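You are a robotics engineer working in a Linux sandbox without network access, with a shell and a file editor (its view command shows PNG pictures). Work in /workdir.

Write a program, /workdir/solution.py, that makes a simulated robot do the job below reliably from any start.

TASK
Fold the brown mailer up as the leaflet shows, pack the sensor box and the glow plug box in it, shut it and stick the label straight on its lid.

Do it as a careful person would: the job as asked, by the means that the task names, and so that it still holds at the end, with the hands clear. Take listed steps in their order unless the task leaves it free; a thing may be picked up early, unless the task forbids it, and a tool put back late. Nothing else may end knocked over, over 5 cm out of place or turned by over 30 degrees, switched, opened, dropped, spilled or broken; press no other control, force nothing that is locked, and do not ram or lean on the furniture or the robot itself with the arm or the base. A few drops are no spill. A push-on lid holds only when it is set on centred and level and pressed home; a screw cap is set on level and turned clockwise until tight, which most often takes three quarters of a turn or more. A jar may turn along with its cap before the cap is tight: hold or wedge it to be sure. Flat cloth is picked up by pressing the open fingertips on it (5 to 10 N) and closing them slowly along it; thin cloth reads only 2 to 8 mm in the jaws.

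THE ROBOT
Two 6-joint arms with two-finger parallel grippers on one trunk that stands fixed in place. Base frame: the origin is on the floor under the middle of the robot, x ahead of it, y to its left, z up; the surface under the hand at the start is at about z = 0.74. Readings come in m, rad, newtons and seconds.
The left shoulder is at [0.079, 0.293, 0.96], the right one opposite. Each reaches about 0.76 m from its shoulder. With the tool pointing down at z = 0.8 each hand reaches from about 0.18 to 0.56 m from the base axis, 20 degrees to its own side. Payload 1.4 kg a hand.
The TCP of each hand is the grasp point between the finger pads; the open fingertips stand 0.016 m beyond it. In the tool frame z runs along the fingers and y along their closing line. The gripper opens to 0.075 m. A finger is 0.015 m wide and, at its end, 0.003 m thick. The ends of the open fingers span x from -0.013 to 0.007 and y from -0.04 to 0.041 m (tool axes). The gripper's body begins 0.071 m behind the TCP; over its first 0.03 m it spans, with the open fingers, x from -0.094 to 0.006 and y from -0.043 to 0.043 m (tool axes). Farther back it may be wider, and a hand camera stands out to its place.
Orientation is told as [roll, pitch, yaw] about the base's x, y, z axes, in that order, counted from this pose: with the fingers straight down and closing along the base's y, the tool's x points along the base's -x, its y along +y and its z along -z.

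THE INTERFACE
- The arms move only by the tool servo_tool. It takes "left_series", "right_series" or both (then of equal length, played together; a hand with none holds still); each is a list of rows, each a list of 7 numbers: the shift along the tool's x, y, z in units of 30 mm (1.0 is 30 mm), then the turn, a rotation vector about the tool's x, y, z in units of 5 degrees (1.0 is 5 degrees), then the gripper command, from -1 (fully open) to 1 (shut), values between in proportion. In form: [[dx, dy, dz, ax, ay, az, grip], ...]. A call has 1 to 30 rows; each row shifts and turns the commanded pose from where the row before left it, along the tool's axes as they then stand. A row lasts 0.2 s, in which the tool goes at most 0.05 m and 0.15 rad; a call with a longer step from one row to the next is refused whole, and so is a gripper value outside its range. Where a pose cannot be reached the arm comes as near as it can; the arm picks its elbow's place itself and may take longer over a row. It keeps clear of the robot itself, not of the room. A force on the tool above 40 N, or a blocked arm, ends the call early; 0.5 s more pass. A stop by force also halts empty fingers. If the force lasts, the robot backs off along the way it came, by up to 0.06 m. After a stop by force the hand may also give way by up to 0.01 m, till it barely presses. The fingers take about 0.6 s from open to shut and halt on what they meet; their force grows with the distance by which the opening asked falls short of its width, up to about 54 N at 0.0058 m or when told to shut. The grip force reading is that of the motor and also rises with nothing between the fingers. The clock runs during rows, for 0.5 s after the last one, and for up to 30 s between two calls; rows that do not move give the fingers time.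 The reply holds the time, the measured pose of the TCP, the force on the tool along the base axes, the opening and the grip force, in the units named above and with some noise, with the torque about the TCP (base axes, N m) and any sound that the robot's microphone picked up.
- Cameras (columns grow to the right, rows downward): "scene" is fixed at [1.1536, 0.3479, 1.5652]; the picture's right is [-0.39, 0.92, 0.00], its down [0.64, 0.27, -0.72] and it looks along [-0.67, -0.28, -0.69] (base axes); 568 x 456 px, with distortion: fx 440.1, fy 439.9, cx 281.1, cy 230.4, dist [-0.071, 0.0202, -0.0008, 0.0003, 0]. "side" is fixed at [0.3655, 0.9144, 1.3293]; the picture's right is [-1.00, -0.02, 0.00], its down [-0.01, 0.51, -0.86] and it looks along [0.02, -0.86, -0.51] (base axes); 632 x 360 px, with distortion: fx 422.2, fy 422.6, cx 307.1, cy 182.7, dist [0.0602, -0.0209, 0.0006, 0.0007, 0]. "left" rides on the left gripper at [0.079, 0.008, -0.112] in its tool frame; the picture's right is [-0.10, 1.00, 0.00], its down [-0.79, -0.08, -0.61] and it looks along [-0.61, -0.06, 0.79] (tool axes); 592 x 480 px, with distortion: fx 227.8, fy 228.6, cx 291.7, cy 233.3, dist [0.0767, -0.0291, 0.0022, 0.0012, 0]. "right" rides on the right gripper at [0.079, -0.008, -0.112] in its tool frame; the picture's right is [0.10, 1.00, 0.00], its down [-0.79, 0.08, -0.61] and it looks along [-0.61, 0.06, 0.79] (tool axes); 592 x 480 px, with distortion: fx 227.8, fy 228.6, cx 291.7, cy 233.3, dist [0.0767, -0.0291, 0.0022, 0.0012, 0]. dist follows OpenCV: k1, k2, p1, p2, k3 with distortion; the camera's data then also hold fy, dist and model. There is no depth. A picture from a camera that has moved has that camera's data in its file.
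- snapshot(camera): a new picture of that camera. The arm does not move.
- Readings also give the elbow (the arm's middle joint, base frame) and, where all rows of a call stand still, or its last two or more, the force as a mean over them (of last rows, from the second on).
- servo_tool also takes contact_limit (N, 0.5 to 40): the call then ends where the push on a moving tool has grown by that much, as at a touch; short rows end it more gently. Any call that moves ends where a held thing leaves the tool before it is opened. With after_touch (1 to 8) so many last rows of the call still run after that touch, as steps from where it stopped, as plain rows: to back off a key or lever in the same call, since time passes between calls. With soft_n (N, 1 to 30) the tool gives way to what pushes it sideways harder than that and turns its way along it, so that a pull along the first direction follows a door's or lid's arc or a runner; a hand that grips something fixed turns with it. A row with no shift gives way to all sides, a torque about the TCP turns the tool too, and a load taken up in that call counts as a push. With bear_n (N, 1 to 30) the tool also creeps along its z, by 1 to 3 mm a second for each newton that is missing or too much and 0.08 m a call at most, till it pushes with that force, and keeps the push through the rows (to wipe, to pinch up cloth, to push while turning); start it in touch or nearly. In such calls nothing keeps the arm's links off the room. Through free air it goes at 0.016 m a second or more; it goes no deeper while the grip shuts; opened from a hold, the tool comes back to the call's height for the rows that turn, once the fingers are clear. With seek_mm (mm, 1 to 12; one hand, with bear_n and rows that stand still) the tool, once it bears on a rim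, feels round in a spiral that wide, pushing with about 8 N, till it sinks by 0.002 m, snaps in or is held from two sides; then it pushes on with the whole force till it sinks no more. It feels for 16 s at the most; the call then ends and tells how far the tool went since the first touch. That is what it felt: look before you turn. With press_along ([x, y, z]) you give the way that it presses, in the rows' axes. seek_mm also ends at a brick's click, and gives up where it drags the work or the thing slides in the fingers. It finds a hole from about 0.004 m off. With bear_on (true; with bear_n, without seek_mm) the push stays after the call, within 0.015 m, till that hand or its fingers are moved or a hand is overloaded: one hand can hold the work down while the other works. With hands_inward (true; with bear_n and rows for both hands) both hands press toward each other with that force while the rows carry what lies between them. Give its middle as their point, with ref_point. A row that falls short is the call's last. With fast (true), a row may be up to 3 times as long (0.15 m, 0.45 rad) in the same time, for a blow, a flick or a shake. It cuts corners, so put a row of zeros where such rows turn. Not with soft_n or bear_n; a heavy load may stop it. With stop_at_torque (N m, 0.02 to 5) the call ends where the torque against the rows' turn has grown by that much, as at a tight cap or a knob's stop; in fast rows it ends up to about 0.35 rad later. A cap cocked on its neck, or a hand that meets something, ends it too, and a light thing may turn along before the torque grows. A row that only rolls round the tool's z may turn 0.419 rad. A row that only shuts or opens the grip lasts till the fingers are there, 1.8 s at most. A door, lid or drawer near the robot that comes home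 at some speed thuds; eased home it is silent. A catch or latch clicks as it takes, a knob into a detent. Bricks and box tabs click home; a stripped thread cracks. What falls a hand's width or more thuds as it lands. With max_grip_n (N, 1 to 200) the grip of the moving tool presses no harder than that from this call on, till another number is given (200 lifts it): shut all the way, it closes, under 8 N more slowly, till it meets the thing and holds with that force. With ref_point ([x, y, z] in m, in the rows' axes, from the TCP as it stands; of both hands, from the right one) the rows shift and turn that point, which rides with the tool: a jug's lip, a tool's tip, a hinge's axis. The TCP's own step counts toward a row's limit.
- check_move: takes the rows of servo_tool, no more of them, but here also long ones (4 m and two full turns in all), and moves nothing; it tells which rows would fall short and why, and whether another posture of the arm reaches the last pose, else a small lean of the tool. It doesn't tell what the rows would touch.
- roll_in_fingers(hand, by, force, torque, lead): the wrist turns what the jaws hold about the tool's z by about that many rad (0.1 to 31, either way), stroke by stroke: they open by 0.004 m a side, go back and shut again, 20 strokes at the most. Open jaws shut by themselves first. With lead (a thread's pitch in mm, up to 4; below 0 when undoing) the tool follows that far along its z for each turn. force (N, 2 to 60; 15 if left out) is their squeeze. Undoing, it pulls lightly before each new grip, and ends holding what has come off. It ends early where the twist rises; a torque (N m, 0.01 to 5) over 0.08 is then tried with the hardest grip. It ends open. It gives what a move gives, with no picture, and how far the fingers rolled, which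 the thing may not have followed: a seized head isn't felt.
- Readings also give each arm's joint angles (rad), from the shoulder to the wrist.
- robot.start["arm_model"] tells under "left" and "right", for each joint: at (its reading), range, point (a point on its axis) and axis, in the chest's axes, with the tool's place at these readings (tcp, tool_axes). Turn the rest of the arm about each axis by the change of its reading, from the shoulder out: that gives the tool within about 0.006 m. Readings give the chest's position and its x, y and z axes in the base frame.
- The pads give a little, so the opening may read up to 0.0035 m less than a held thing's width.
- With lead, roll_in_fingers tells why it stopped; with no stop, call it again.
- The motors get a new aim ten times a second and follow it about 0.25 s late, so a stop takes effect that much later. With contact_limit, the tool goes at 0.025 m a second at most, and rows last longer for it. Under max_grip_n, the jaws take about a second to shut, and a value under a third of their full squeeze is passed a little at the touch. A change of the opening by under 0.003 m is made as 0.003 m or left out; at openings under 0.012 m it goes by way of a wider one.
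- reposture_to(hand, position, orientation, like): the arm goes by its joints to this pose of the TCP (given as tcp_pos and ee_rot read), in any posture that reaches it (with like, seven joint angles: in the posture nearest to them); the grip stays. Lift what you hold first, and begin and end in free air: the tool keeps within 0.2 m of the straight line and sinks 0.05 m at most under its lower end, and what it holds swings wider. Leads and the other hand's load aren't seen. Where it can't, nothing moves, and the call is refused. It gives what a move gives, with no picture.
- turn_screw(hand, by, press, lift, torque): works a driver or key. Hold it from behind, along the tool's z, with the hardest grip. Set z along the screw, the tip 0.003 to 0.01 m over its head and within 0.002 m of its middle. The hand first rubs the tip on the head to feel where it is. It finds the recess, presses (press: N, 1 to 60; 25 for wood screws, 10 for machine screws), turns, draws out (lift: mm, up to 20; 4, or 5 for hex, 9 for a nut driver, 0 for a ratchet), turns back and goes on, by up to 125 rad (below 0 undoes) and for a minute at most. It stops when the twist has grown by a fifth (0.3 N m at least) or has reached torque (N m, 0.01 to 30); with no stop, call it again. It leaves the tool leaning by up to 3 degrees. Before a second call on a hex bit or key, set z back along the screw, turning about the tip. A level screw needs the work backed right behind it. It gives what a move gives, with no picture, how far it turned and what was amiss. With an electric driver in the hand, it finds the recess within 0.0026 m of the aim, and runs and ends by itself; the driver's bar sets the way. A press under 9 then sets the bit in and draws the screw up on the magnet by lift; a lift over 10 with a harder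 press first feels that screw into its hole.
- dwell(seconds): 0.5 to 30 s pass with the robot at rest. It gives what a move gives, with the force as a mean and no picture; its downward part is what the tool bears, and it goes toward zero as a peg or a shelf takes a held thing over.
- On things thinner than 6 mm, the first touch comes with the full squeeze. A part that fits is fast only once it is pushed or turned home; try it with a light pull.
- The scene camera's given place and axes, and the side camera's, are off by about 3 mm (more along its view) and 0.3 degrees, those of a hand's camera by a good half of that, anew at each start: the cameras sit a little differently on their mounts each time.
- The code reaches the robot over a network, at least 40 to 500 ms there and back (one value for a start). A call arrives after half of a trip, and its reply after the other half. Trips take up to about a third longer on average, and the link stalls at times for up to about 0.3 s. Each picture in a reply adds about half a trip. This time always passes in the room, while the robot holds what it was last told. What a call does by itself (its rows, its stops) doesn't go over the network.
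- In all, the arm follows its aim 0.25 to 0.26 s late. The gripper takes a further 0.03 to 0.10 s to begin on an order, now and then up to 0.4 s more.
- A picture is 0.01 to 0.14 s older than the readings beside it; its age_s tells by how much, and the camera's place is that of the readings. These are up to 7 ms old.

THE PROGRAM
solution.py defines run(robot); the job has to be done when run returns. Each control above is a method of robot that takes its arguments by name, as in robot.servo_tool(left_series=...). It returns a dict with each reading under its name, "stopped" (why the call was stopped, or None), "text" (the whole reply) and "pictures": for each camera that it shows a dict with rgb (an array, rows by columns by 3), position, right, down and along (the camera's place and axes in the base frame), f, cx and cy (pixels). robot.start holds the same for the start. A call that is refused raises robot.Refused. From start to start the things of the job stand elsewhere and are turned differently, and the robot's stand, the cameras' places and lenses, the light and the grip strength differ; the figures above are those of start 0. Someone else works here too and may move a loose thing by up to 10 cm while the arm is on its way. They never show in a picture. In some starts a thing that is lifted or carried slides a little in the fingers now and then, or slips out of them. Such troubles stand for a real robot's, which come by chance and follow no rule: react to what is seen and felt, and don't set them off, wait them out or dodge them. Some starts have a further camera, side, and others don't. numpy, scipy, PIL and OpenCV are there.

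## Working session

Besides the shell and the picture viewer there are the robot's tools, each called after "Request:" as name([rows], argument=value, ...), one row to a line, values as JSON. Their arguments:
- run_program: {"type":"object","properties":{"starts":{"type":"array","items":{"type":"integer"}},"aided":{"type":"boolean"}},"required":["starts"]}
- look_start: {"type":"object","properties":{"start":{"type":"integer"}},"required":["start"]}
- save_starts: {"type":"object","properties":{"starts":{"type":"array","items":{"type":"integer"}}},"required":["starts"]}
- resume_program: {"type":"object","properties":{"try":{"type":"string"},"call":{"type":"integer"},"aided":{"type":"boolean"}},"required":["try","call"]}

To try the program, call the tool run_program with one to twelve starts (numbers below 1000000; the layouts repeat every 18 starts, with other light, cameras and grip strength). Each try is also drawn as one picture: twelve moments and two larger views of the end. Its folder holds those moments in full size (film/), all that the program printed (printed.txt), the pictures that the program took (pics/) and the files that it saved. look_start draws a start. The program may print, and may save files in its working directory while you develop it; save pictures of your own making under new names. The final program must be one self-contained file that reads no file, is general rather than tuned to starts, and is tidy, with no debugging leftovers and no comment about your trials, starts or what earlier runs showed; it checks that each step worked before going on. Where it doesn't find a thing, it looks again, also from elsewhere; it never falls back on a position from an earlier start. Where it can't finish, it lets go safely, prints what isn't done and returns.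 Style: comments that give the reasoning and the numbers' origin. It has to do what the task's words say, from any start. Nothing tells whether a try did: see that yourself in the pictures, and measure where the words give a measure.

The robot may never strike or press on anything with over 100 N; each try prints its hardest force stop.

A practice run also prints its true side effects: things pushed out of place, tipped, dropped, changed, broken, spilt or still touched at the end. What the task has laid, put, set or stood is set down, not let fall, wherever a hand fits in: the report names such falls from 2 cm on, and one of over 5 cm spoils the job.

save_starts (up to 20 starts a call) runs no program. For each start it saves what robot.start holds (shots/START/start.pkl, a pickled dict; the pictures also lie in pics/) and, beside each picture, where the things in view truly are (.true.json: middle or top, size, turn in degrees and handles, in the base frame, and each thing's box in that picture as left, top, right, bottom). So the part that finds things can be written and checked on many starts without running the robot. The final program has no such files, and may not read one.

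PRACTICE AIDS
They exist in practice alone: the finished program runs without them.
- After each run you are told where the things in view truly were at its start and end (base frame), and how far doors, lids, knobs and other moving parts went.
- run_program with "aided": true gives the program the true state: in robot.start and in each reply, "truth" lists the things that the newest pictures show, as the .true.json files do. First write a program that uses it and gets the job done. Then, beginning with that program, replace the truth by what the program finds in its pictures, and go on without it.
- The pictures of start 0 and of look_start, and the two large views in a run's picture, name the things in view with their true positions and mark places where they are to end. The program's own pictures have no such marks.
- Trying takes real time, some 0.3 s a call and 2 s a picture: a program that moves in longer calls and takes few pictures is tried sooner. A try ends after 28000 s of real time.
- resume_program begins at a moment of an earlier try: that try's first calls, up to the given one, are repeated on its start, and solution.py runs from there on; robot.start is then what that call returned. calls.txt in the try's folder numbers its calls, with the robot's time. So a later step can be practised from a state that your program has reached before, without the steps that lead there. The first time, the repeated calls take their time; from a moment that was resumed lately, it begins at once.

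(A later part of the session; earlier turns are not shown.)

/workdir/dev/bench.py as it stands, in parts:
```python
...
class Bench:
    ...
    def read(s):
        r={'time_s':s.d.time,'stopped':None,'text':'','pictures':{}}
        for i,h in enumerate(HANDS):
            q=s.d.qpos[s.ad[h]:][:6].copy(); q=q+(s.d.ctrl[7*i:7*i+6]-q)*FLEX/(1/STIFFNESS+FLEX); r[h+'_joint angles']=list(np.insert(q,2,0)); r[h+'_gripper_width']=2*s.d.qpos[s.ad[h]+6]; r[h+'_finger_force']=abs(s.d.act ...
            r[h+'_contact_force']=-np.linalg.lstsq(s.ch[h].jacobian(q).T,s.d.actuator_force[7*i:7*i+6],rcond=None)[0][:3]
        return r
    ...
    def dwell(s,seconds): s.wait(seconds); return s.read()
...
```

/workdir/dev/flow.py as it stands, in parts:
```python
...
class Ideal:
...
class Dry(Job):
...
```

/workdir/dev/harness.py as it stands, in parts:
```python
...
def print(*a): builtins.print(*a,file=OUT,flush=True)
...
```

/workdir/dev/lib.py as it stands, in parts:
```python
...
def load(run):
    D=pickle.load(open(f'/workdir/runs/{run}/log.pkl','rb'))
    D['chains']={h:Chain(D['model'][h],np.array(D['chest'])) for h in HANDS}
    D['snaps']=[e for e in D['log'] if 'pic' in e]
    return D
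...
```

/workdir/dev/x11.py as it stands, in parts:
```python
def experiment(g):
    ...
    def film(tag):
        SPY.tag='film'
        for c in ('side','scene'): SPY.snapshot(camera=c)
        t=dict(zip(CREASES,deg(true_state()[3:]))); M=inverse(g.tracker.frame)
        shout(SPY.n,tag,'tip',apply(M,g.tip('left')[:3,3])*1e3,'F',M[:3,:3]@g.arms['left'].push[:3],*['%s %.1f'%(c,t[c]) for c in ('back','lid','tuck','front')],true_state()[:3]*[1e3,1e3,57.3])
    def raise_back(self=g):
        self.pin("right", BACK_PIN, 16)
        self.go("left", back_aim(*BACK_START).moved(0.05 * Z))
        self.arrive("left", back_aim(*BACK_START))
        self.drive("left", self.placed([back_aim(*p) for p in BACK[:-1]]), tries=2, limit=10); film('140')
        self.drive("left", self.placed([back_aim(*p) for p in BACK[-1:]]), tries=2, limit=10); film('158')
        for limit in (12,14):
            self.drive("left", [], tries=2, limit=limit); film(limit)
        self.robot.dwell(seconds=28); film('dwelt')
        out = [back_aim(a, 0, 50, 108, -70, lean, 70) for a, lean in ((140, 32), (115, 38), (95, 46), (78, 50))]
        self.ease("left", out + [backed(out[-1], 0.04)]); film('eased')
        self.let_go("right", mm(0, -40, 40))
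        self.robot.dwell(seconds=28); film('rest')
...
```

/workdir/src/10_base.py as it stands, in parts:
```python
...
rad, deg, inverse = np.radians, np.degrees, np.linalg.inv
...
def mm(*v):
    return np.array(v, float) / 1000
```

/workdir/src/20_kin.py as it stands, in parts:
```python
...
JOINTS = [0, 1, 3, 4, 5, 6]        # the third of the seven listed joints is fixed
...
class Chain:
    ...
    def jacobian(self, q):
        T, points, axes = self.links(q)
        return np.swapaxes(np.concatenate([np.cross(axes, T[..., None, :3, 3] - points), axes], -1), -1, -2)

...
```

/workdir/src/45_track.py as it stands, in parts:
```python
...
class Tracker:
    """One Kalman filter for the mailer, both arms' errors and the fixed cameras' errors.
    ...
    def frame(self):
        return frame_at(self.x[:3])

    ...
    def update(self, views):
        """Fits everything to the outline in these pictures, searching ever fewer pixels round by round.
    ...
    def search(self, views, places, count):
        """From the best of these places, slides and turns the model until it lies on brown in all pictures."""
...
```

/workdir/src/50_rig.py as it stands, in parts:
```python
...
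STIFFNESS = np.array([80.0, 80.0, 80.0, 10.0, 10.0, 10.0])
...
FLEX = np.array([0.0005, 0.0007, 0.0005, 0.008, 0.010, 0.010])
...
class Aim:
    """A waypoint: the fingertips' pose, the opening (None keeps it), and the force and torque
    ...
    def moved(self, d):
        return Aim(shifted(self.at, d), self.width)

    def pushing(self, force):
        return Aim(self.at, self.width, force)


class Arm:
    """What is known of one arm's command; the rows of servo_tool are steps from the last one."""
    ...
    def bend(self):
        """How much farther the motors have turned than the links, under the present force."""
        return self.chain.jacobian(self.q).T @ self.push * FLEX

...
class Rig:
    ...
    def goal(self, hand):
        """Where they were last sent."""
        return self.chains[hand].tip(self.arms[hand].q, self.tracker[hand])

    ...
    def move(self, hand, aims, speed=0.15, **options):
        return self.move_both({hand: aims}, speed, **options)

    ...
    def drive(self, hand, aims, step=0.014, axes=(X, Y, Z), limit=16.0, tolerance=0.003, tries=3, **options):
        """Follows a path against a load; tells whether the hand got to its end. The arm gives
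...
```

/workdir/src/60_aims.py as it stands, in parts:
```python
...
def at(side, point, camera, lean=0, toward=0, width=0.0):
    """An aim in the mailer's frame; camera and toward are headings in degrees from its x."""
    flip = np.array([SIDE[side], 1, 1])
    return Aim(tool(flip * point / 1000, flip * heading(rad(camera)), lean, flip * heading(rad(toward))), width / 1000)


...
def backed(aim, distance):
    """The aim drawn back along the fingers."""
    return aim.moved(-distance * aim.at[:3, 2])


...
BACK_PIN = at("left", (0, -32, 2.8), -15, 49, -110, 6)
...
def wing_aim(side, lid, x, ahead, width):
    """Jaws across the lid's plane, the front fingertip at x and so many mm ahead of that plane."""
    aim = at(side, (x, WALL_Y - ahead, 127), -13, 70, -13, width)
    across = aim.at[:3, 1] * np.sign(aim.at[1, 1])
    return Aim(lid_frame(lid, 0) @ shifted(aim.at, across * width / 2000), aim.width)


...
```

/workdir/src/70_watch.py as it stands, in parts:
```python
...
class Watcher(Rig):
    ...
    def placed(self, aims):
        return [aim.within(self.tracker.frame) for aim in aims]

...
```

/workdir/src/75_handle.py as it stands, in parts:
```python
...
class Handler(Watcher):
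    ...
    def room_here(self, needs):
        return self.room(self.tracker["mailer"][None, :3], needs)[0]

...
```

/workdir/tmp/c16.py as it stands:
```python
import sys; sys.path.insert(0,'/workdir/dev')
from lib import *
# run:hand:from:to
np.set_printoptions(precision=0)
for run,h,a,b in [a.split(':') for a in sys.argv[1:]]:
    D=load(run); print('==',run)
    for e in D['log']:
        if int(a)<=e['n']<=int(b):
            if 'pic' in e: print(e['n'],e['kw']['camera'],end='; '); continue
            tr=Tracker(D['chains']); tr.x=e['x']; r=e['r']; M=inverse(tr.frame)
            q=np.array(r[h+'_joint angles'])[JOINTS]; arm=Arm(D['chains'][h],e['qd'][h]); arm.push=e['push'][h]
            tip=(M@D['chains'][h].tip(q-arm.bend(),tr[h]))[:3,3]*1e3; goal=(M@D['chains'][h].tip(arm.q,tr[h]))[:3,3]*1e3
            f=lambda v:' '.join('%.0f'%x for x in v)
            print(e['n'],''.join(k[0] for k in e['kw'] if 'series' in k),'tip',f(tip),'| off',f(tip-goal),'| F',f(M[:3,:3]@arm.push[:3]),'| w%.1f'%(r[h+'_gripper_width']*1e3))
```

View /workdir/tmp/a.png

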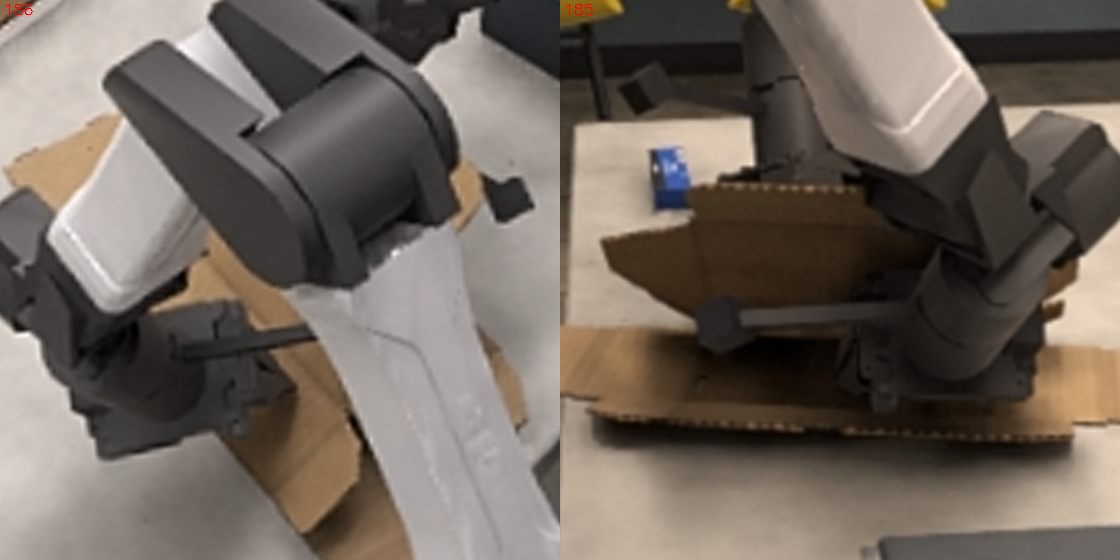

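```bash
cd /workdir && python3 - <<'E'
s=open('dev/x11.py').read()
s=s.replace("""        self.robot.dwell(seconds=28); film('dwelt')
""","""        self.move("left", [Aim(self.goal("left")).pushing(self.tracker.frame[:3,:3]@[1,-3,-13.5])]); film('down')
        self.move("right", self.placed([BACK_PIN.moved(mm(0,0,2)),BACK_PIN.moved(mm(0,-14,4))]),0.05); film('pin back')
        self.move("right", self.placed([at("left", (0, -70, 14), -15, 56, -110, 6)]),0.05); film('pin out')
        self.drive("left", [], tries=2, limit=14); film('driven')
        self.robot.dwell(seconds=28); film('dwelt')
""")
open('dev/x11.py','w').write(s)
E
python3 dev/build.py dev/x11.py 073_start129 114
```

```text
resume [114]
```

Request:
resume_program(try="073_start129", call=114, aided=true)

```text
start 129: the program ran to its end; ended at 386 s after 94 calls; force stops 0; side effects: none; picture: runs/075_start129/film.png
truly, at the start (base frame, m): brown mailer middle [0.439, 0.108, 0.741], turned -64.0 degrees; sensor box middle [0.507, 0.553, 0.75], turned 140.0 degrees; brown mailer inside top [0.443, 0.11, 0.743], turned -64.0 degrees; glow plug box middle [0.398, 0.463, 0.749], turned 75.0 degrees; label middle [0.38, -0.268, 0.815], turned -92.0 degrees; brown mailer left inner wall middle [0.352, 0.288, 0.741], turned to 0.0 degrees (shut 90.0, open 0.0); brown mailer front wall middle [0.361, 0.07, 0.741], turned to 0.0 degrees (shut 90.0, open 0.0); brown mailer left wall top middle [0.367, 0.256, 0.741], turned to 0.0 degrees (shut 90.0, open 0.0); brown mailer right front ear middle [0.411, -0.032, 0.741], turned to -0.0 degrees (shut 90.0, open 0.0); brown mailer left outer wall middle [0.384, 0.222, 0.741], turned to -0.0 degrees (shut 90.0, open 0.0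); brown mailer left front ear middle [0.312, 0.173, 0.741], turned to -0.0 degrees (shut 90.0, open 0.0); brown mailer left back ear middle [0.467, 0.248, 0.741], turned to 0.0 degrees (shut 90.0, open 0.0); brown mailer right outer wall middle [0.495, -0.006, 0.741], turned to -0.0 degrees (shut 90.0, open 0.0); brown mailer right wall top middle [0.511, -0.039, 0.741], turned to 0.0 degrees (shut 90.0, open 0.0); brown mailer left lid wing middle [0.548, 0.28, 0.741], turned to 0.0 degrees (shut 90.0, open 0.0); brown mailer right inner wall middle [0.527, -0.072, 0.741], turned to 0.0 degrees (shut 90.0, open 0.0)
truly, at the end (base frame, m): brown mailer middle [0.406, 0.111, 0.741], turned -14.0 degrees; sensor box middle [0.507, 0.553, 0.75], turned 140.0 degrees; brown mailer inside top [0.407, 0.114, 0.743], turned -14.0 degrees; glow plug box middle [0.313, 0.505, 0.749], turned 91.0 degrees; label middle [0.38, -0.268, 0.815], turned -92.0 degrees; brown mailer front wall middle [0.385, 0.027, 0.751], turned to 16.5 degrees (shut 90.0, open 0.0); brown mailer left lid wing middle [0.316, 0.189, 0.861], turned to 0.1 degrees (shut 90.0, open 0.0); brown mailer left back ear middle [0.312, 0.198, 0.774], turned to -19.4 degrees (shut 90.0, open 0.0); brown mailer lid middle [0.419, 0.163, 0.861], turned to -0.7 degrees (shut 90.0, open 0.0); brown mailer back wall middle [0.419, 0.163, 0.775], turned to 90.1 degrees (shut 90.0, open 0.0); brown mailer left front ear middle [0.274, 0.056, 0.751], turned to 0.4 degrees (shut 90.0, open 0.0); brown mailer right front ear middle [0.495, 0.0, 0.751], turned to 0.0 degrees (shut 90.0, open 0.0); brown mailer tuck flap middle [0.417, 0.155, 0.942], turned to 17.1 degrees (shut 90.0, open 0.0); brown mailer left outer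 wall middle [0.283, 0.142, 0.741], turned to -0.0 degrees (shut 90.0, open 0.0); brown mailer left wall top middle [0.247, 0.151, 0.742], turned to 0.3 degrees (shut 90.0, open 0.0); brown mailer right outer wall middle [0.529, 0.079, 0.742], turned to 0.0 degrees (shut 90.0, open 0.0)
truly, parts that move: brown mailer left inner wall turns from 90 (shut) to 0 (open) degrees: 0 at the start, 0 to 0 on the way, 0 at the end; brown mailer front wall turns from 90 (shut) to 0 (open) degrees: 0 at the start, 0 to 17 on the way, 16.5 at the end; brown mailer left wall top turns from 90 (shut) to 0 (open) degrees: 0 at the start, 0 to 0.3 on the way, 0.3 at the end; brown mailer right front ear turns from 90 (shut) to 0 (open) degrees: -0 at the start, -0 to -0 on the way, 0 at the end; brown mailer left outer wall turns from 90 (shut) to 0 (open) degrees: -0 at the start, -0 to 0.1 on the way, -0 at the end; brown mailer left front ear turns from 90 (shut) to 0 (open) degrees: -0 at the start, -0 to 0.4 on the way, 0.4 at the end; brown mailer left back ear turns from 90 (shut) to 0 (open) degrees: 0 at the start, -37.8 to 0.1 on the way, -19.4 at the end; brown mailer right outer wall turns from 90 (shut) to 0 (open) degrees: -0 at the start, -0 to 0.1 on the way, 0 at the end
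171 140 tip [-46.4  14.1  42.6] F [ 2.4 -4.1 -6.7] back 132.5 lid 6.5 tuck 17.1 front 17.0 [407. 114. -15.]
177 158 tip [-47.1   6.7  33.3] F [ 3.  -4.2 -8.6] back 143.2 lid -14.9 tuck 17.1 front 17.0 [407. 114. -15.]
181 12 tip [-47.4   5.5  31.8] F [  3.6  -4.7 -10.4] back 144.9 lid -18.0 tuck 17.1 front 17.0 [407. 114. -15.]
185 14 tip [-46.9   4.6  31.4] F [  4.3  -4.9 -12.4] back 146.0 lid -20.0 tuck 17.1 front 17.0 [407. 114. -15.]
188 down tip [-46.7   4.5  30.9] F [  1.   -3.  -13.5] back 146.5 lid -20.9 tuck 17.1 front 17.0 [407. 114. -15.]
191 pin back tip [-47.    3.5  29.7] F [  1.   -3.  -13.5] back 147.9 lid -15.2 tuck 17.1 front 17.0 [407. 114. -15.]
194 pin out tip [-47.    2.6  28.4] F [  1.   -3.  -13.5] back 149.4 lid -4.2 tuck 17.1 front 16.7 [407. 113. -15.]
198 driven tip [-46.7   3.1  28.1] F [  1.2  -0.7 -13.9] back 150.1 lid -5.3 tuck 17.1 front 16.7 [407. 113. -15.]
201 dwelt tip [-46.7   3.1  28.1] F [  1.2  -0.7 -13.9] back 150.4 lid -5.9 tuck 17.1 front 16.7 [407. 113. -15.]
204 eased tip [-60.2 100.8  80.4] F [0. 0. 0.] back 90.1 lid -0.7 tuck 17.1 front 16.5 [406. 111. -14.]
208 rest tip [-60.1 100.8  80.5] F [0. 0. 0.] back 90.1 lid -0.7 tuck 17.1 front 16.5 [406. 111. -14.]
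```

```bash
cd /workdir && cat tmp/c42.py; sed -n 1,80p dev/flow.py | cut -c1-220
```

```text
import sys; sys.path.insert(0,'/workdir/dev')
RUN,key,call=sys.argv[1:4]; sys.argv=sys.argv[:1]
from flow import *
D=load(RUN); ck=D['ckpt'][key]; r=Ideal(int(RUN[9:])); g=r.g=Dry(r); g.__dict__.update(ck['extra']); g.tracker.x=ck['x']; g.tracker.locked=ck['locked']; g.out=''; g.rng=np.random.default_rng(0); g.kick=-5
for h in HANDS: g.arms[h].__dict__.update(ck['arms'][h])
g.reading=ck['reading']; e=next(e for e in D['log'] if e['n']==int(call)); g.tracker.x=e['x'].copy(); print({k:place_of(inverse(v[0]))*[1e3,1e3,57.3] for k,v in g.things.items()},g.awkward)
old=Rig.check_room
def cr(self,paths):
    balls = {hand: self.balls(hand, paths[hand][:, :6], paths[hand][:, 12].max()) if hand in paths else self.balls(hand) for hand in HANDS}
    given = [arm_balls(self.chains[hand], np.array([self.arms[hand].wound(knot) for knot in path]), path[:, 12].max()) for hand, path in paths.items()]
    try: old(self,paths)
    except Blocked: print('apart',apart(*balls.values()).min(),'beam',[round(clearance(b, [BEAM]).min(),4) for b in [*balls.values(), *given]],[(self.chains[h].tip(p[[0,-1],:6])[:,:3,3]*1000).round() for h,p in paths.items()],paths['left'][-1,6:9],[f'{f.name}:{f.lineno}' for f in traceback.extract_stack()[-5:-1]]); raise
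Rig.check_room=cr
st=g.stages()
while not [s for s in g.pending(st[:1]) if 'moving' not in s.what]: del st[0]
st=[[s for s in x if 'moving' not in s.what] for x in st]
step=g.pending(st)[0]; print(step.what,g.tracker['mailer'][:3])
print([round(float(g.room_here([n])),2) for n in step.needs])
try: g.attempt(step,[s.needs for s in g.pending(st)[1:] if s.needs])
except Failed as e: print(e)
print(g.out)
for step in (mm(-215, 140, 18), mm(-215, 40, 112), mm(-160, 0, 112)):
    aim=berth_aim('glow plug box').moved(step); print(round(g.room_here([('left',aim)]),2),(g.tracker.frame@aim.at)[:3,3],end=' ')
print()
"""Whole flow with an ideal robot and ideal outcomes: tests reach, room and routes only."""
import sys; sys.path.insert(0,'/workdir/dev')
from reach import *
EASEL=pickle.load(open('/workdir/tmp/easel.pkl','rb')) if os.path.exists('/workdir/tmp/easel.pkl') else {}
class Ideal:
    Refused=RuntimeError
    def __init__(s,st): s.start=pickle.load(open(f'/workdir/shots/{st}/start.pkl','rb')); s.n=0; s.t=0; s.hit={}
    def servo_tool(s,**k):
        g=s.g; r={'stopped':None,'heard':'click'*int(abs(g.arms['left'].push[2]+16)*abs(g.arms['right'].push[2]+16)<1e-6)}; s.n+=1; s.t+=k.get('seconds',0)+0.75+0.2*max([len(v) for n,v in k.items() if 'series' in n]+[0])
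        for h,a in g.arms.items():
            r[h+'_joint angles']=list(np.insert(a.q+a.bend(),2,0)); r[h+'_gripper_width']=max(a.width,g.boxw if h=='left' else 0); r[h+'_finger_force']=0
            for n in('feeder','easel'):
                c=clearance(g.balls(h),[g.things[n]])
                if c<0.008 and 'label' not in g.now: b=g.balls(h); k=n,h,''.join(w[0] for w in g.now.split()),'>'.join(f.name for f in traceback.extract_stack()[4:-2]),int(np.argmin(clearance((b[0][:,None],b[1][:,None]),
        return r
    dwell=servo_tool
class Dry(Job):
    boxw=0; now=''; verbose=False
    def look(s): pass
    def withdraw(s):
        e=sys.exc_info()[1]; s.out+=' TROUBLE['+s.now+' '+'>'.join(f.name for f in traceback.extract_tb(e.__traceback__)[2:])+']'; super().withdraw()
    def glance(s,h): pass
    def push_tuck(s,lid,tuck,*j,limit): s.drive("right", s.placed([tuck_aim(lid, tuck, *j)]), limit=limit, tries=1); s.tracker.expect('tuck',tuck,1); return lid
    def find_label(s): pass
    def find_box(s,n): pass
    def review(s):
        for n in BOXES:
            if n not in s.things and n not in s.packed: T=s.goal('left'); s.box(n,[*T[:2,3],0]); s.boxw=0
    def press_label(s):
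        super().press_label(); s.label=np.zeros(3); s.out+=' NOPEER-label'*(not s.peer("right", apply(s.tracker.frame, LABEL_SEAT[:3, 3]), range(90, 271, 30), (60, 78), 0.22))
    def box(s,n,p): s.things[n]=block(frame_at(p),BOXES[n]*[-.5,-.5,0],BOXES[n]*[.5,.5,1])
    def take(s,n): s.boxw=BOXES[n][1]; return super().take(n)
    def nudge(s,n): y=place_of(inverse(s.things[n][0]))[2]; super().nudge(n); s.box(n,[*s.goal('left')[:2,3]-[0.035,0],y]); s.out+=' draw%s'%(s.goal('left')[:2,3]*1000).round()
    def trace(s,l,*a):
        if l.startswith('=='): s.now=l[3:]
        if l.startswith('to '): s.out+=' |'+''.join(w[0] for w in s.now.split() if w!='the')+l[2:].replace('. ',' ').replace('.]','').replace('[','').replace('  ',' ').replace('room ','r').replace('r1.00','')
        if l.startswith('taken') and l[-2:]!=' 0': s.out+=' '+l
    def play(s,paths,**k):
        if len(s.arms['left'].load) and 'left' in paths and len(paths['left'])>4: s.out+=' z%.0f'%(1000*(s.chains['left'].tip(np.array(paths['left'])[:,:6])[:,2,3].max()-0.747))
        return super().play(paths,**k)
    def noisy(s,ok,k,c,a):
        if ok: g=s.mailer_gap(np.linspace(a,a+c,10)).min(); s.out+=' GAP%.0f'%(g*1000)*int(g<0.008); s.tracker.x[:3]+=s.rng.normal(size=3)*[k,k,k*8]
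        else: s.out+=' no'
        return ok
    def drag(s,c,detour=1): a=s.tracker.x[:3].copy(); return s.noisy(super().drag(c,detour),0.005,c,a)
    def carry(s,c): a=s.tracker.x[:3].copy(); return s.noisy(super().carry(c),0.003,c,a)
    def attempt(s,step,later):
        s.kick-=1
        if s.kick==-1:
            for _ in range(50):
                p=s.tracker.x[:3]+s.rng.uniform(-1,1,3)*[0.08,0.08,0.4]
                if s.mailer_gap(p[None])[0]>0.01 and p[0]>0.3: s.tracker.x[:3]=p; s.out+=' KICK'; break
        super().attempt(step,later); w=step.what; E=lambda **k:[s.tracker.expect(n.replace('_',' '),a,1) for n,a in k.items()]; side=w.split()[2]
        if 'lifting' in w: E(**{w[12:-12]:17})
        if 'packing' in w: s.packed[w[12:]]=[0,0,0]; s.boxw=0; s.out+=' NOPEER-box'*(not s.peer('left',s.tracker.frame[:3,3],range(90,271,30),(78,88),.3))
        if 'making' in w: s.packed['glow plug box']=[0,-0.03,0]
        if 'laying' in w: s.out+=' '+str(s.label_way())
for st in map(int,sys.argv[1:]):
    seed=st; st%=1000; r=Ideal(st); g=r.g=Dry(r); T=truth_of(st); P=lambda t:[*t['centre'][:2],rad(t['yaw'])]; g.tracker.x[:3]=P(T['brown mailer']); g.out=''; g.rng=np.random.default_rng(seed); g.kick=g.rng.integers(22) 
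    for n in BOXES: g.box(n,P(T[n]))
    g.off_table=[block(pose(TABLE * Z), [-1, 0.528, -0.01], [1, 2, 0.025])]
    g.things['feeder']=feeder_of(st); g.things['easel']=EASEL.get(st) or block(frame_at([{8:0.62,9:0.66,11:0.68}.get(st,max(0.7,g.tracker.x[0]+0.3)),0,0])@pose(R=turn(Y*rad(36))),[0,-.21,0],[.01,.21,.33])
    try: g.work(g.stages())
    except Exception as e: e=e.__context__ or e; g.out+=' FAIL '+g.now+': '+repr(e)+' '+' '.join(f'{f.name}:{f.lineno}' for f in traceback.extract_tb(e.__traceback__)[2:])
    print(seed,'%d calls %.0fs cpu %.0f'%(r.n,r.t,time.time()-t0),r.hit or '',' '.join(g.out.replace('.5 ',' ').replace(']','').split()))
```

```bash
cd /workdir && cat > tmp/c51.py <<'E'
import sys; sys.path.insert(0,'/workdir/dev')
sys.argv=sys.argv[:1]
from flow import *
import re
r=Ideal(0); g=r.g=Dry(r)
for run in sorted(glob.glob('/workdir/runs/07[03]*_start*')):
    txt=open(run+'/full.txt').read(); m=re.search(r'\[(\d+) t=\d+\] rolled',txt)
    if not m: continue
    D=load(os.path.basename(run)); e=next(e for e in D['log'] if e['n']==int(m.group(1))); ck=max((c for c in D['ckpt'].values() if c['n']<e['n']),key=lambda c:c['n'])
    g.__dict__.update(ck['extra']); g.chains=D['chains']; g.tracker.x=e['x'].copy()
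    A=[backed(wing_aim('left',0,70,0,56),0.085),wing_aim('left',0,70,0,56),wing_aim('left',0,70,50,20)]
    print(run[-12:],(g.tracker['mailer'][:3]*[1e3,1e3,57.3]).round(),[round(float(g.room_here([('left',a)])),1) for a in A])
E
python3 tmp/c51.py
```

```text
070_start103 [488.  35. -70.] [1.3, 1.3, 1.3]
070_start106 [484.  57. -70.] [1.3, 1.3, 1.3]
070_start107 [507.   7. -71.] [1.3, 1.3, 1.3]
070_start108 [498.   1. -71.] [1.3, 1.3, 1.3]
070_start109 [502.  16. -70.] [1.3, 1.3, 1.3]
070_start111 [474.  79. -69.] [1.3, 1.3, 1.3]
070_start113 [498.  17. -71.] [1.3, 1.3, 1.3]
070_start115 [478.  97. -70.] [1.2, 1.3, 1.3]
070_start116 [474. -23. -76.] [1.3, 1.3, 1.3]
070_start119 [491.  48. 289.] [1.3, 1.3, 1.3]
070_start122 [436. 100. -70.] [1.2, 1.3, 1.3]
073_start114 [487.  59. -70.] [1.3, 1.3, 1.3]
073_start119 [496.  19. 289.] [1.3, 1.3, 1.3]
073_start128 [477. -23. -75.] [1.3, 1.3, 1.3]
073_start129 [475.  71. -71.] [1.3, 1.3, 1.3]
073_start130 [495.  27. -71.] [1.3, 1.3, 1.3]
073_start132 [471.  72. -72.] [1.2, 1.3, 1.3]
073_start133 [477.  99. -70.] [1.2, 1.3, 1.3]
073_start135 [451. 102. -70.] [1.0, 1.3, 1.3]
073_start136 [483.  57. -70.] [1.3, 1.3, 1.3]
073_start138 [480.  64. -72.] [1.3, 1.3, 1.3]
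073_start140 [436. 101. -70.] [1.2, 1.3, 1.3]
073_start141 [498.  16. -71.] [1.3, 1.3, 1.3]
```

```bash
cd /workdir && sed -n '/raising the front/,/right inner/p' runs/073_start140/full.txt | grep -v "out of reach" | cut -c1-200; python3 tmp/c16.py 073_start140:right:230:249 073_start140:right:360:384 073_start140:right:415:435 | cut -c1-100; grep -h -A3 "raising the front" runs/07[03]*/full.txt | grep -c " to "; grep -h -B1 -A2 "raising the front" runs/070_start122/full.txt | cut -c1-150
```

```text
  == raising the front wall
  to [400. 120.] -40 room 1.00
[210 t=344] look 0.95 (394,124,-39) back=77 
  to [437.5 120. ] -50 room 1.21
[222 t=360] look 0.95 (448,124,-50) tuck=14 LFE=3 
raising the front wall: the right arm is held up
[258 t=408] look 0.89 (456,131,-46) front=25 
  == raising the front wall
raising the front wall: the right arm is held up
[292 t=452] look 0.90 (460,136,-42) LFE=1 
  == raising the front wall
raising the front wall: the right arm is held up
[338 t=517] look 0.44 front 0.97 (462,137,-37) front=34 tuck=18 LBE=-6 
  == raising the front wall
  to [425. 120.] -45 room 1.26
[350 t=541] look 0.94 (432,119,-44)  
[362 t=566] glance right 5 front=38 
[382 t=616] peak  r off[1.4 18.1 28.2] F[-0.1 1.6 -0.1] w9.9/0.0 | 
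[388 t=621] look 0.96 (446,137,-33) front=70 RFE=-6 
  == raising the front wall
  to [425. 120.] -45 room 1.26
[409 t=649] look 0.98 (425,122,-44)  
[435 t=712] peak  r off[-1.5 1.8 7.1] F[-1.5 9.3 -5.7] w9.7/0.0 | RFE=0
[441 t=717] look 0.95 front=87 LFE=-9 RFE=-10 
  == lifting the right inner flap's edge
== 073_start140
230 r tip 30 -140 51 | off -0 -6 -1 | F 0 0 0 | w0.0
231 right; 232 r tip 32 -135 4 | off 2 -1 1 | F 0 0 0 | w0.0
233 r tip 31 -134 2 | off 1 0 -0 | F -1 2 -2 | w0.0
234 r tip 30 -123 4 | off -0 1 0 | F -1 2 -2 | w0.0
235 r tip 29 -113 7 | off -1 1 1 | F -1 2 -2 | w0.0
236 r tip 29 -114 9 | off -1 -3 -5 | F -1 2 -2 | w0.0
237 r tip 30 -112 17 | off 0 -5 -5 | F -1 1 -1 | w0.0
238 r tip 30 -111 19 | off 0 -10 -10 | F -1 1 -0 | w0.0
239 r tip 29 -109 22 | off -1 -14 -14 | F -1 4 -1 | w0.0
240 r tip 28 -89 36 | off -2 -2 -2 | F -2 8 -3 | w0.0
241 r tip 28 -85 32 | off -1 -6 -9 | F -2 8 -2 | w0.0
242 r tip 30 -77 27 | off -0 -11 -14 | F -2 8 -1 | w0.0
243 r tip 31 -70 19 | off 1 -12 -21 | F -2 8 -4 | w0.0
244 r tip 31 -66 13 | off 1 -17 -27 | F -2 8 -2 | w0.0
245 r tip 29 -58 7 | off -1 -18 -33 | F -2 11 -2 | w0.0
246 r tip 31 -52 6 | off 1 -21 -30 | F -2 11 1 | w0.0
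247 r tip 31 -50 10 | off 1 -28 -24 | F 0 0 0 | w0.0
248 r tip 31 -48 10 | off 1 -35 -14 | F 0 0 0 | w0.0
249 r tip 31 -48 10 | off 0 0 0 | F 0 0 0 | w0.0
== 073_start140
360 side; 361 left; 362 right; 363 r tip 33 -134 3 | off 3 -0 0 | F 0 0 0 | w0.0
364 r tip 31 -134 2 | off 1 -1 -1 | F -1 1 -1 | w0.0
365 r tip 30 -133 2 | off 0 1 -0 | F -1 1 -1 | w0.0
366 r tip 29 -124 11 | off -1 -1 0 | F -1 0 -0 | w0.0
367 r tip 30 -111 19 | off 0 1 1 | F -1 1 -1 | w0.0
368 r tip 28 -108 23 | off -2 -0 1 | F -1 1 -1 | w0.0
369 r tip 29 -100 29 | off -1 0 0 | F -1 1 -1 | w0.0
370 r tip 28 -100 31 | off -2 -5 -6 | F -0 1 -1 | w0.0
371 r tip 29 -91 34 | off -1 -4 -5 | F -0 2 -1 | w0.0
372 r tip 30 -84 34 | off -0 -5 -7 | F -0 3 -1 | w0.0
373 r tip 29 -74 32 | off -1 -8 -9 | F -0 3 -0 | w0.0
374 r tip 29 -71 23 | off -1 -13 -17 | F -0 3 -1 | w0.0
375 r tip 28 -65 17 | off -2 -16 -23 | F -1 6 -1 | w0.0
376 r tip 30 -54 16 | off -0 -14 -24 | F -2 10 -1 | w0.0
377 r tip 32 -43 16 | off 2 -12 -21 | F -2 11 0 | w0.0
378 r tip 33 -31 18 | off 3 -9 -16 | F -2 11 1 | w0.0
379 r tip 27 5 52 | off -3 19 28 | F -3 11 1 | w0.0
380 r tip 29 8 57 | off -1 21 33 | F -1 6 1 | w0.0
381 r tip 31 5 52 | off 1 18 28 | F -0 2 -0 | w0.0
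382  tip 31 4 52 | off 1 18 28 | F -0 2 -0 | w0.0
383 r tip 33 -96 59 | off -0 -3 -2 | F 0 0 0 | w0.0
384 l tip 33 -96 59 | off -0 -3 -2 | F 0 0 0 | w0.0
== 073_start140
415 l tip 231 -410 210 | off 3 -0 0 | F 0 0 0 | w0.0
416 r tip 30 -138 50 | off 0 -4 -2 | F 0 0 0 | w0.0
417 right; 418 r tip 30 -135 3 | off -0 -1 0 | F 0 0 0 | w0.0
419 r tip 33 -123 10 | off 3 0 -0 | F -0 1 -1 | w0.0
420 r tip 31 -110 19 | off 1 1 1 | F -1 1 -1 | w0.0
421 r tip 31 -106 24 | off 1 1 2 | F -1 1 -1 | w0.0
422 r tip 29 -103 27 | off -1 -2 -3 | F -1 1 -2 | w0.0
423 r tip 29 -95 35 | off -1 -1 -1 | F -1 2 -1 | w0.0
424 r tip 29 -88 37 | off -1 -1 -2 | F -1 2 -1 | w0.0
425 r tip 30 -81 39 | off -0 -2 -2 | F -1 1 -1 | w0.0
426 r tip 29 -69 37 | off -1 -2 -4 | F -1 2 -1 | w0.0
427 r tip 29 -66 29 | off -1 -8 -11 | F -1 2 -2 | w0.0
428 r tip 27 -58 27 | off -2 -9 -13 | F -1 3 -1 | w0.0
429 r tip 29 -37 46 | off -1 3 6 | F -1 5 -1 | w0.0
430 r tip 29 -29 42 | off -1 2 5 | F -1 4 -1 | w0.0
431 r tip 29 -22 37 | off -1 0 4 | F -0 4 -2 | w0.0
432 r tip 29 -14 32 | off -1 -0 9 | F -1 6 -3 | w0.0
433 r tip 29 -13 31 | off -1 1 7 | F -2 9 -5 | w0.0
434 r tip 28 -12 31 | off -2 2 7 | F -2 9 -6 | w0.0
435  tip 29 -11 31 | off -1 2 7 | F -2 9 -6 | w0.0
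14
[176 t=257] look 0.94 (380,61,-28) back=82 tuck=18 LBE=-12 RBE=-12 
  == raising the front wall
  to [375. 140.] -25 room 1.30
[187 t=275] look 0.95 (380,110,-25)  
--
   [223] !!  right hand out of reach, approached as far as the arm can: row 1 (row 1: the arm would meet the other arm; short by 0.018 m and 0.017 rad
raising the front wall: the right arm is held up
[233 t=327] look 0.91 (410,129,-35) front=33 LFE=-0 RFE=3 
  == raising the front wall
[264 t=391] peak  r off[2.8 14.2 23.2] F[0.4 -1. -3.4] w9.3/0.0 | (412,135,-35) RFE=0
[270 t=396] look 0.96 (416,136,-30) front=80 
```

```bash
cd /workdir && cat > tmp/c52.py <<'E'
import sys; sys.path.insert(0,'/workdir/dev')
from lib import *
import re
for run in sorted(glob.glob('/workdir/runs/0[78]*_start*')):
    run=os.path.basename(run)
    if int(run[:3])<int(sys.argv[1]): continue
    txt=open(f'/workdir/runs/{run}/full.txt').read(); D=None
    for m in re.finditer(r'raising the front wall\n[^=]*?(?:t=[^\n]*\n[^=]*?)*?\[(\d+) t=\d+\] peak',txt):
        D=D or load(run); n=int(m.group(1)); E=[e for e in D['log'] if n-24<e['n']<n]; k=max([i for i,e in enumerate(E) if 'pic' in e] or [0]); h='right'; s=[]; F=[]
        for e in E[k+2:]:
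            tr=Tracker(D['chains']); tr.x=e['x']; M=inverse(tr.frame); ch=D['chains'][h]
            q=np.array(e['r'][h+'_joint angles'])[JOINTS]; arm=Arm(ch,e['qd'][h]); arm.push=e['push'][h]
            tip=(M@ch.tip(q-arm.bend(),tr[h])); goal=M@ch.tip(arm.q,tr[h]); soft=np.cross(X,goal[:3,2])
            s.append('%.0f'%((tip-goal)[:3,3]@soft*1e3)); F.append('%.1f'%(M[:3,:3]@arm.push[:3]@soft))
        J=ch.jacobian(arm.q)[:3]; C=(J*(1/STIFFNESS+FLEX))@J.T
        print(run[:3],run[9:],'(%.0f,%.0f,%.0f)'%tuple(tr['mailer'][:3]*[1e3,1e3,57.3]),' '.join(s[-15:]),'| F',' '.join(F[-15::2]),np.linalg.eigvalsh(C).round(4)*1e3)
E
python3 tmp/c52.py 70; sed -n '/^class Aim/,/def play/p' src/50_rig.py
```

```text
070 103 (387,-9,-27) 1 -0 -5 -6 -3 -9 -3 -6 3 8 7 4 7 6 5 | F 0.3 0.5 2.4 3.8 2.4 0.4 -1.1 -2.3 [1.  5.5 8.1]
070 106 (369,-4,-27) -1 -2 -8 -5 -3 -8 -8 -11 -1 13 12 9 12 11 10 | F -0.0 0.3 2.2 3.4 2.8 0.9 -1.9 -4.3 [0.9 5.4 8.4]
070 107 (387,-11,-34) -1 -3 -9 -6 -3 -7 -2 -6 5 9 8 6 8 6 6 | F 0.1 0.8 3.1 4.1 2.7 0.6 -1.0 -2.4 [0.9 5.6 8.5]
070 108 (378,17,-12) 3 -3 -4 -3 -1 -10 -5 -5 0 11 10 8 10 10 9 | F 0.2 0.6 2.0 3.4 2.5 0.5 -2.1 -4.7 [1.3 5.7 7.6]
070 109 (375,24,-30) -1 -3 -9 -6 -4 -9 -1 -4 3 9 8 6 8 8 7 | F -0.0 0.6 2.4 3.7 2.1 0.6 -0.8 -2.4 [0.9 5.8 9.2]
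070 111 (408,112,-15) -1 -7 -7 -8 -3 -6 -1 -7 3 10 10 6 10 9 8 | F 0.0 1.0 2.8 3.7 2.3 0.7 -1.0 -2.7 [1.3 6.7 9.4]
070 113 (397,-8,-27) 1 -2 -7 -6 -2 -6 2 4 6 4 3 1 4 4 4 | F 0.0 0.5 2.8 3.9 2.2 0.6 -0.1 -1.0 [1.  5.6 8.3]
070 115 (368,85,-31) -3 -6 -11 -7 -3 -9 -2 -5 5 11 9 8 10 9 9 | F 0.1 1.1 2.7 3.6 2.2 0.6 -0.9 -2.6 [ 0.8  6.4 10.6]
070 116 (383,17,-30) -5 -4 -9 -7 -2 -5 1 -5 4 9 8 6 9 8 7 | F -0.5 0.7 2.8 3.4 1.9 0.2 -1.3 -3.2 [0.9 5.9 9.1]
070 119 (397,41,329) 1 -4 -9 -7 -3 -10 -8 -10 5 11 11 8 10 10 9 | F -0.3 0.2 2.3 3.6 3.0 1.0 -1.0 -2.9 [0.9 6.1 9.4]
070 122 (410,129,-35) 3 3 -2 -5 -7 -9 -12 -19 -21 -5 25 24 26 26 27 | F -0.2 -0.6 0.0 1.3 2.2 4.2 0.5 -3.5 [ 0.7  7.3 12.1]
073 114 (364,67,-24) -2 -4 -8 -9 -2 -7 2 1 4 8 8 6 8 7 7 | F 0.2 1.0 2.9 3.7 2.0 0.4 -0.9 -2.3 [0.9 6.1 9.7]
073 119 (403,63,326) -3 -4 -8 -8 -4 -10 -12 -20 -26 -21 34 30 6 2 -2 | F -0.4 0.6 2.6 3.6 3.3 8.1 -3.0 -3.7 [ 0.9  6.4 10.1]
073 119 (412,71,331) 0 1 0 1 -2 -2 -4 -11 -6 11 11 8 10 10 9 | F -0.2 -0.2 -0.2 0.5 1.2 0.7 -1.3 -3.2 [1.  6.4 9.8]
073 128 (372,-9,-19) -3 -5 -8 -4 -0 -4 0 -6 2 6 5 3 6 6 6 | F 0.1 1.4 3.4 3.6 2.0 0.5 -0.5 -1.7 [1.1 5.5 8. ]
073 129 (410,115,-15) -2 -5 -7 -6 -3 -8 -4 -10 5 11 9 6 10 8 7 | F -0.3 0.6 2.5 3.6 2.4 0.4 -1.1 -2.8 [1.3 6.7 9.5]
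073 130 (409,29,-28) -1 -5 -8 -5 -5 -9 -4 -6 7 6 4 2 5 5 4 | F 0.0 0.9 2.9 4.3 2.6 0.8 0.3 -0.5 [1. 6. 9.]
073 132 (387,33,-31) -2 -4 -9 -9 -4 -6 -2 -6 4 9 8 5 8 8 7 | F 0.2 1.0 2.9 3.7 2.1 0.5 -0.6 -1.9 [0.9 6.1 9.8]
073 133 (371,92,-33) -5 -4 -11 -10 -2 -9 -3 -1 11 7 6 4 7 7 7 | F 0.3 1.4 3.3 4.1 2.3 0.4 -0.2 -1.6 [ 0.8  6.6 11. ]
073 135 (365,-10,-26) -2 -2 -6 -6 -4 -7 3 0 6 5 4 2 5 5 5 | F 0.1 1.0 3.1 4.4 2.5 0.7 -0.0 -1.2 [0.9 5.3 7.9]
073 136 (351,-32,-14) -1 -4 -6 -4 0 -5 -1 -8 2 5 5 3 6 6 6 | F 0.9 2.0 4.0 4.3 3.3 1.8 0.4 -0.9 [1.1 5.1 6.5]
073 138 (416,26,-27) -3 -4 -8 -6 -2 -8 -2 -6 -1 9 7 5 7 7 6 | F -0.0 1.3 3.5 4.3 2.3 1.1 -0.3 -1.5 [1.1 5.9 8.5]
073 140 (431,119,-44) 2 0 0 -8 -6 -8 -12 -21 -28 -28 -24 -18 33 39 33 | F 0.1 -0.1 0.3 1.3 1.5 4.8 5.8 0.7 [ 0.6  7.5 12.8]
073 140 (425,122,-44) 2 2 -3 -1 -2 -3 -4 -13 -16 7 6 3 7 7 7 | F 0.1 -0.3 -0.1 0.1 0.3 0.8 0.4 -0.5 [ 0.6  7.5 12.9]
073 141 (362,49,-29) -0 -2 -10 -9 -3 -9 -3 -3 2 11 10 7 10 10 8 | F 0.3 0.8 3.2 4.4 2.7 1.0 -1.0 -3.2 [0.8 5.9 9.1]
class Aim:
    """A waypoint: the fingertips' pose, the opening (None keeps it), and the force and torque
    that they are to put on the work there."""

    def __init__(self, at, width=None, force=(0, 0, 0), torque=(0, 0, 0)):
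        self.at, self.width, self.push = at, width, np.r_[force, torque].astype(float)

    def within(self, frame):
        R = frame[:3, :3]
        return Aim(frame @ self.at, self.width, R @ self.push[:3], R @ self.push[3:])

    def moved(self, d):
        return Aim(shifted(self.at, d), self.width)

    def pushing(self, force):
        return Aim(self.at, self.width, force)


class Arm:
    """What is known of one arm's command; the rows of servo_tool are steps from the last one."""

    def __init__(self, chain, joints):
        self.chain, self.width = chain, FULL_OPENING
        self.load = NO_LOAD                 # balls that fill what the hand carries
        self.restart(joints)

    def restart(self, joints):
        self.q = joints.copy()              # where the joints are meant to be
        self.push = np.zeros(6)
        self.lead = np.zeros(6)             # against friction
        self.late = False
        self.aim = self.chain.tip(joints)   # the pose that the robot has been given

    @property
    def knot(self):
        return np.r_[self.q, self.push, self.width]

    def wound(self, knot):
        """The joint aims that make the soft joints deliver a knot's force."""
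        return knot[:6] + self.chain.jacobian(knot[:6]).T @ knot[6:12] * (1 / STIFFNESS + FLEX)

    def bend(self):
        """How much farther the motors have turned than the links, under the present force."""
        return self.chain.jacobian(self.q).T @ self.push * FLEX

    def row(self, knot):
        """The row that leads to a knot of a path: six joint positions, force, torque and opening."""
        self.lead = np.clip(self.lead + 2 * (knot[:6] - self.q), -LAG, LAG)
        self.q, self.push, self.width = knot[:6], knot[6:12], knot[12]
        aim = self.chain.tip(np.clip(self.wound(knot) + self.lead, *(self.chain.range + [0.004, -0.004]).T))
        # A row may not be longer than 0.05 m and 0.15 rad; what is left over goes into the next.
        length = max(np.divide(gap(self.aim @ inverse(TIP), aim @ inverse(TIP)), [0.045, 0.14]))
        self.late = length > 1
        aim = between(self.aim, aim, 1 / length) if self.late else aim
        step = TIP @ inverse(self.aim) @ aim @ inverse(TIP)
        self.aim = aim
        grip = np.clip(1 - 2 * self.width / FULL_OPENING, -1, 1)
        return [*(step[:3, 3] / 0.03).tolist(), *(deg(turn_of(step[:3, :3])) / 5).tolist(), float(grip)]


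class Rig:
    """The robot, moved in true base-frame poses of the fingertips."""

    def __init__(self, robot):
        self.robot, self.reading = robot, robot.start
        chest = np.array(self.reading["chest position"])
        self.chains = {hand: Chain(self.reading["arm_model"][hand], chest) for hand in HANDS}
        self.arms = {hand: Arm(self.chains[hand], self.joints(hand)) for hand in HANDS}
        self.tracker = Tracker(self.chains)
        self.clicks = 0
        self.fixed_cameras = [c for c in ("scene", "side") if c in robot.start["pictures"]]

    def joints(self, hand):
        return np.array(self.reading[hand + "_joint angles"])[JOINTS]

    def width(self, hand):
        return self.reading[hand + "_gripper_width"]

    def force(self, hand):
        return np.array(self.reading[hand + "_contact_force"])

    def tip(self, hand):
        """Where the fingertips are."""
        return self.chains[hand].tip(self.joints(hand) - self.arms[hand].bend(), self.tracker[hand])

    def goal(self, hand):
        """Where they were last sent."""
        return self.chains[hand].tip(self.arms[hand].q, self.tracker[hand])

    def behind(self, hand):
        return (self.goal(hand) - self.tip(hand))[:3, 3]

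    def pace(self, hand, aims, speed):
        """How many rows the way to each of some aims takes."""
        arm, counts = self.arms[hand], []
        last, width = Aim(self.goal(hand), None, *arm.push.reshape(2, 3)), arm.width
        for aim in aims:
            (distance, angle), newtons = gap(last.at, aim.at), np.linalg.norm((aim.push - last.push)[:3])
            distance = max(distance, newtons / 700)     # the arm gives about 700 N/m
            angle += 0.02 * newtons                     # and the wrist up to 0.02 rad/N
            opening = 0 if aim.width is None else aim.width - width
            rows = max(distance / (speed * ROW_TIME), angle / min(0.11, speed * ROW_TIME * 8), abs(opening) / 0.025)
            counts.append(max(1, int(np.ceil(rows - 1e-6))))
            last, width = aim, width + opening
        return counts

    def plan(self, hand, aims, counts):
        """Knots, a row apart, along straight lines through the aims."""
        arm, error = self.arms[hand], self.tracker[hand]
        knot, last, path = arm.knot, self.goal(hand), []
        for aim, rows in zip(aims, counts):
            start, end = knot[6:], np.r_[aim.push, knot[12] if aim.width is None else aim.width]
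            for share in np.arange(1, rows + 1) / rows:
                q = arm.chain.solve(between(last, aim.at, share), error)
                if arm.chain.margin(q) < 0:
                    raise Blocked(f"the {hand} hand cannot reach where it has to go")
                knot = np.r_[q, start + share * (end - start)]
                path.append(knot)
            last = aim.at
        return path

    def balls(self, hand, q=None, width=None):
        """Balls that fill an arm where it is meant to be, or at other joint readings."""
        arm, error = self.arms[hand], self.tracker[hand]
        q = (arm.q if q is None else q) + arm.chain.offsets(arm.q, error)
        centres, radii = arm_balls(arm.chain, q, arm.width if width is None else width, arm.load)
        return apply(arm.chain.foot(error), centres), radii

    def check_room(self, paths):
        balls = {hand: self.balls(hand, paths[hand][:, :6], paths[hand][:, 12].max()) if hand in paths
                 else self.balls(hand) for hand in HANDS}
        # The robot itself judges the poses that it is given, which lie up to 9 cm beyond a pressing hand.
        given = [arm_balls(self.chains[hand], np.array([self.arms[hand].wound(knot) for knot in path]), path[:, 12].max())
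                 for hand, path in paths.items()]
        if apart(*balls.values()).min() < 0.006 or min(clearance(b, TRUNK).min() for b in [*balls.values(), *given]) < 0.002:
            raise Blocked("the arm would touch the robot")

    def play(self, paths, **options):
```

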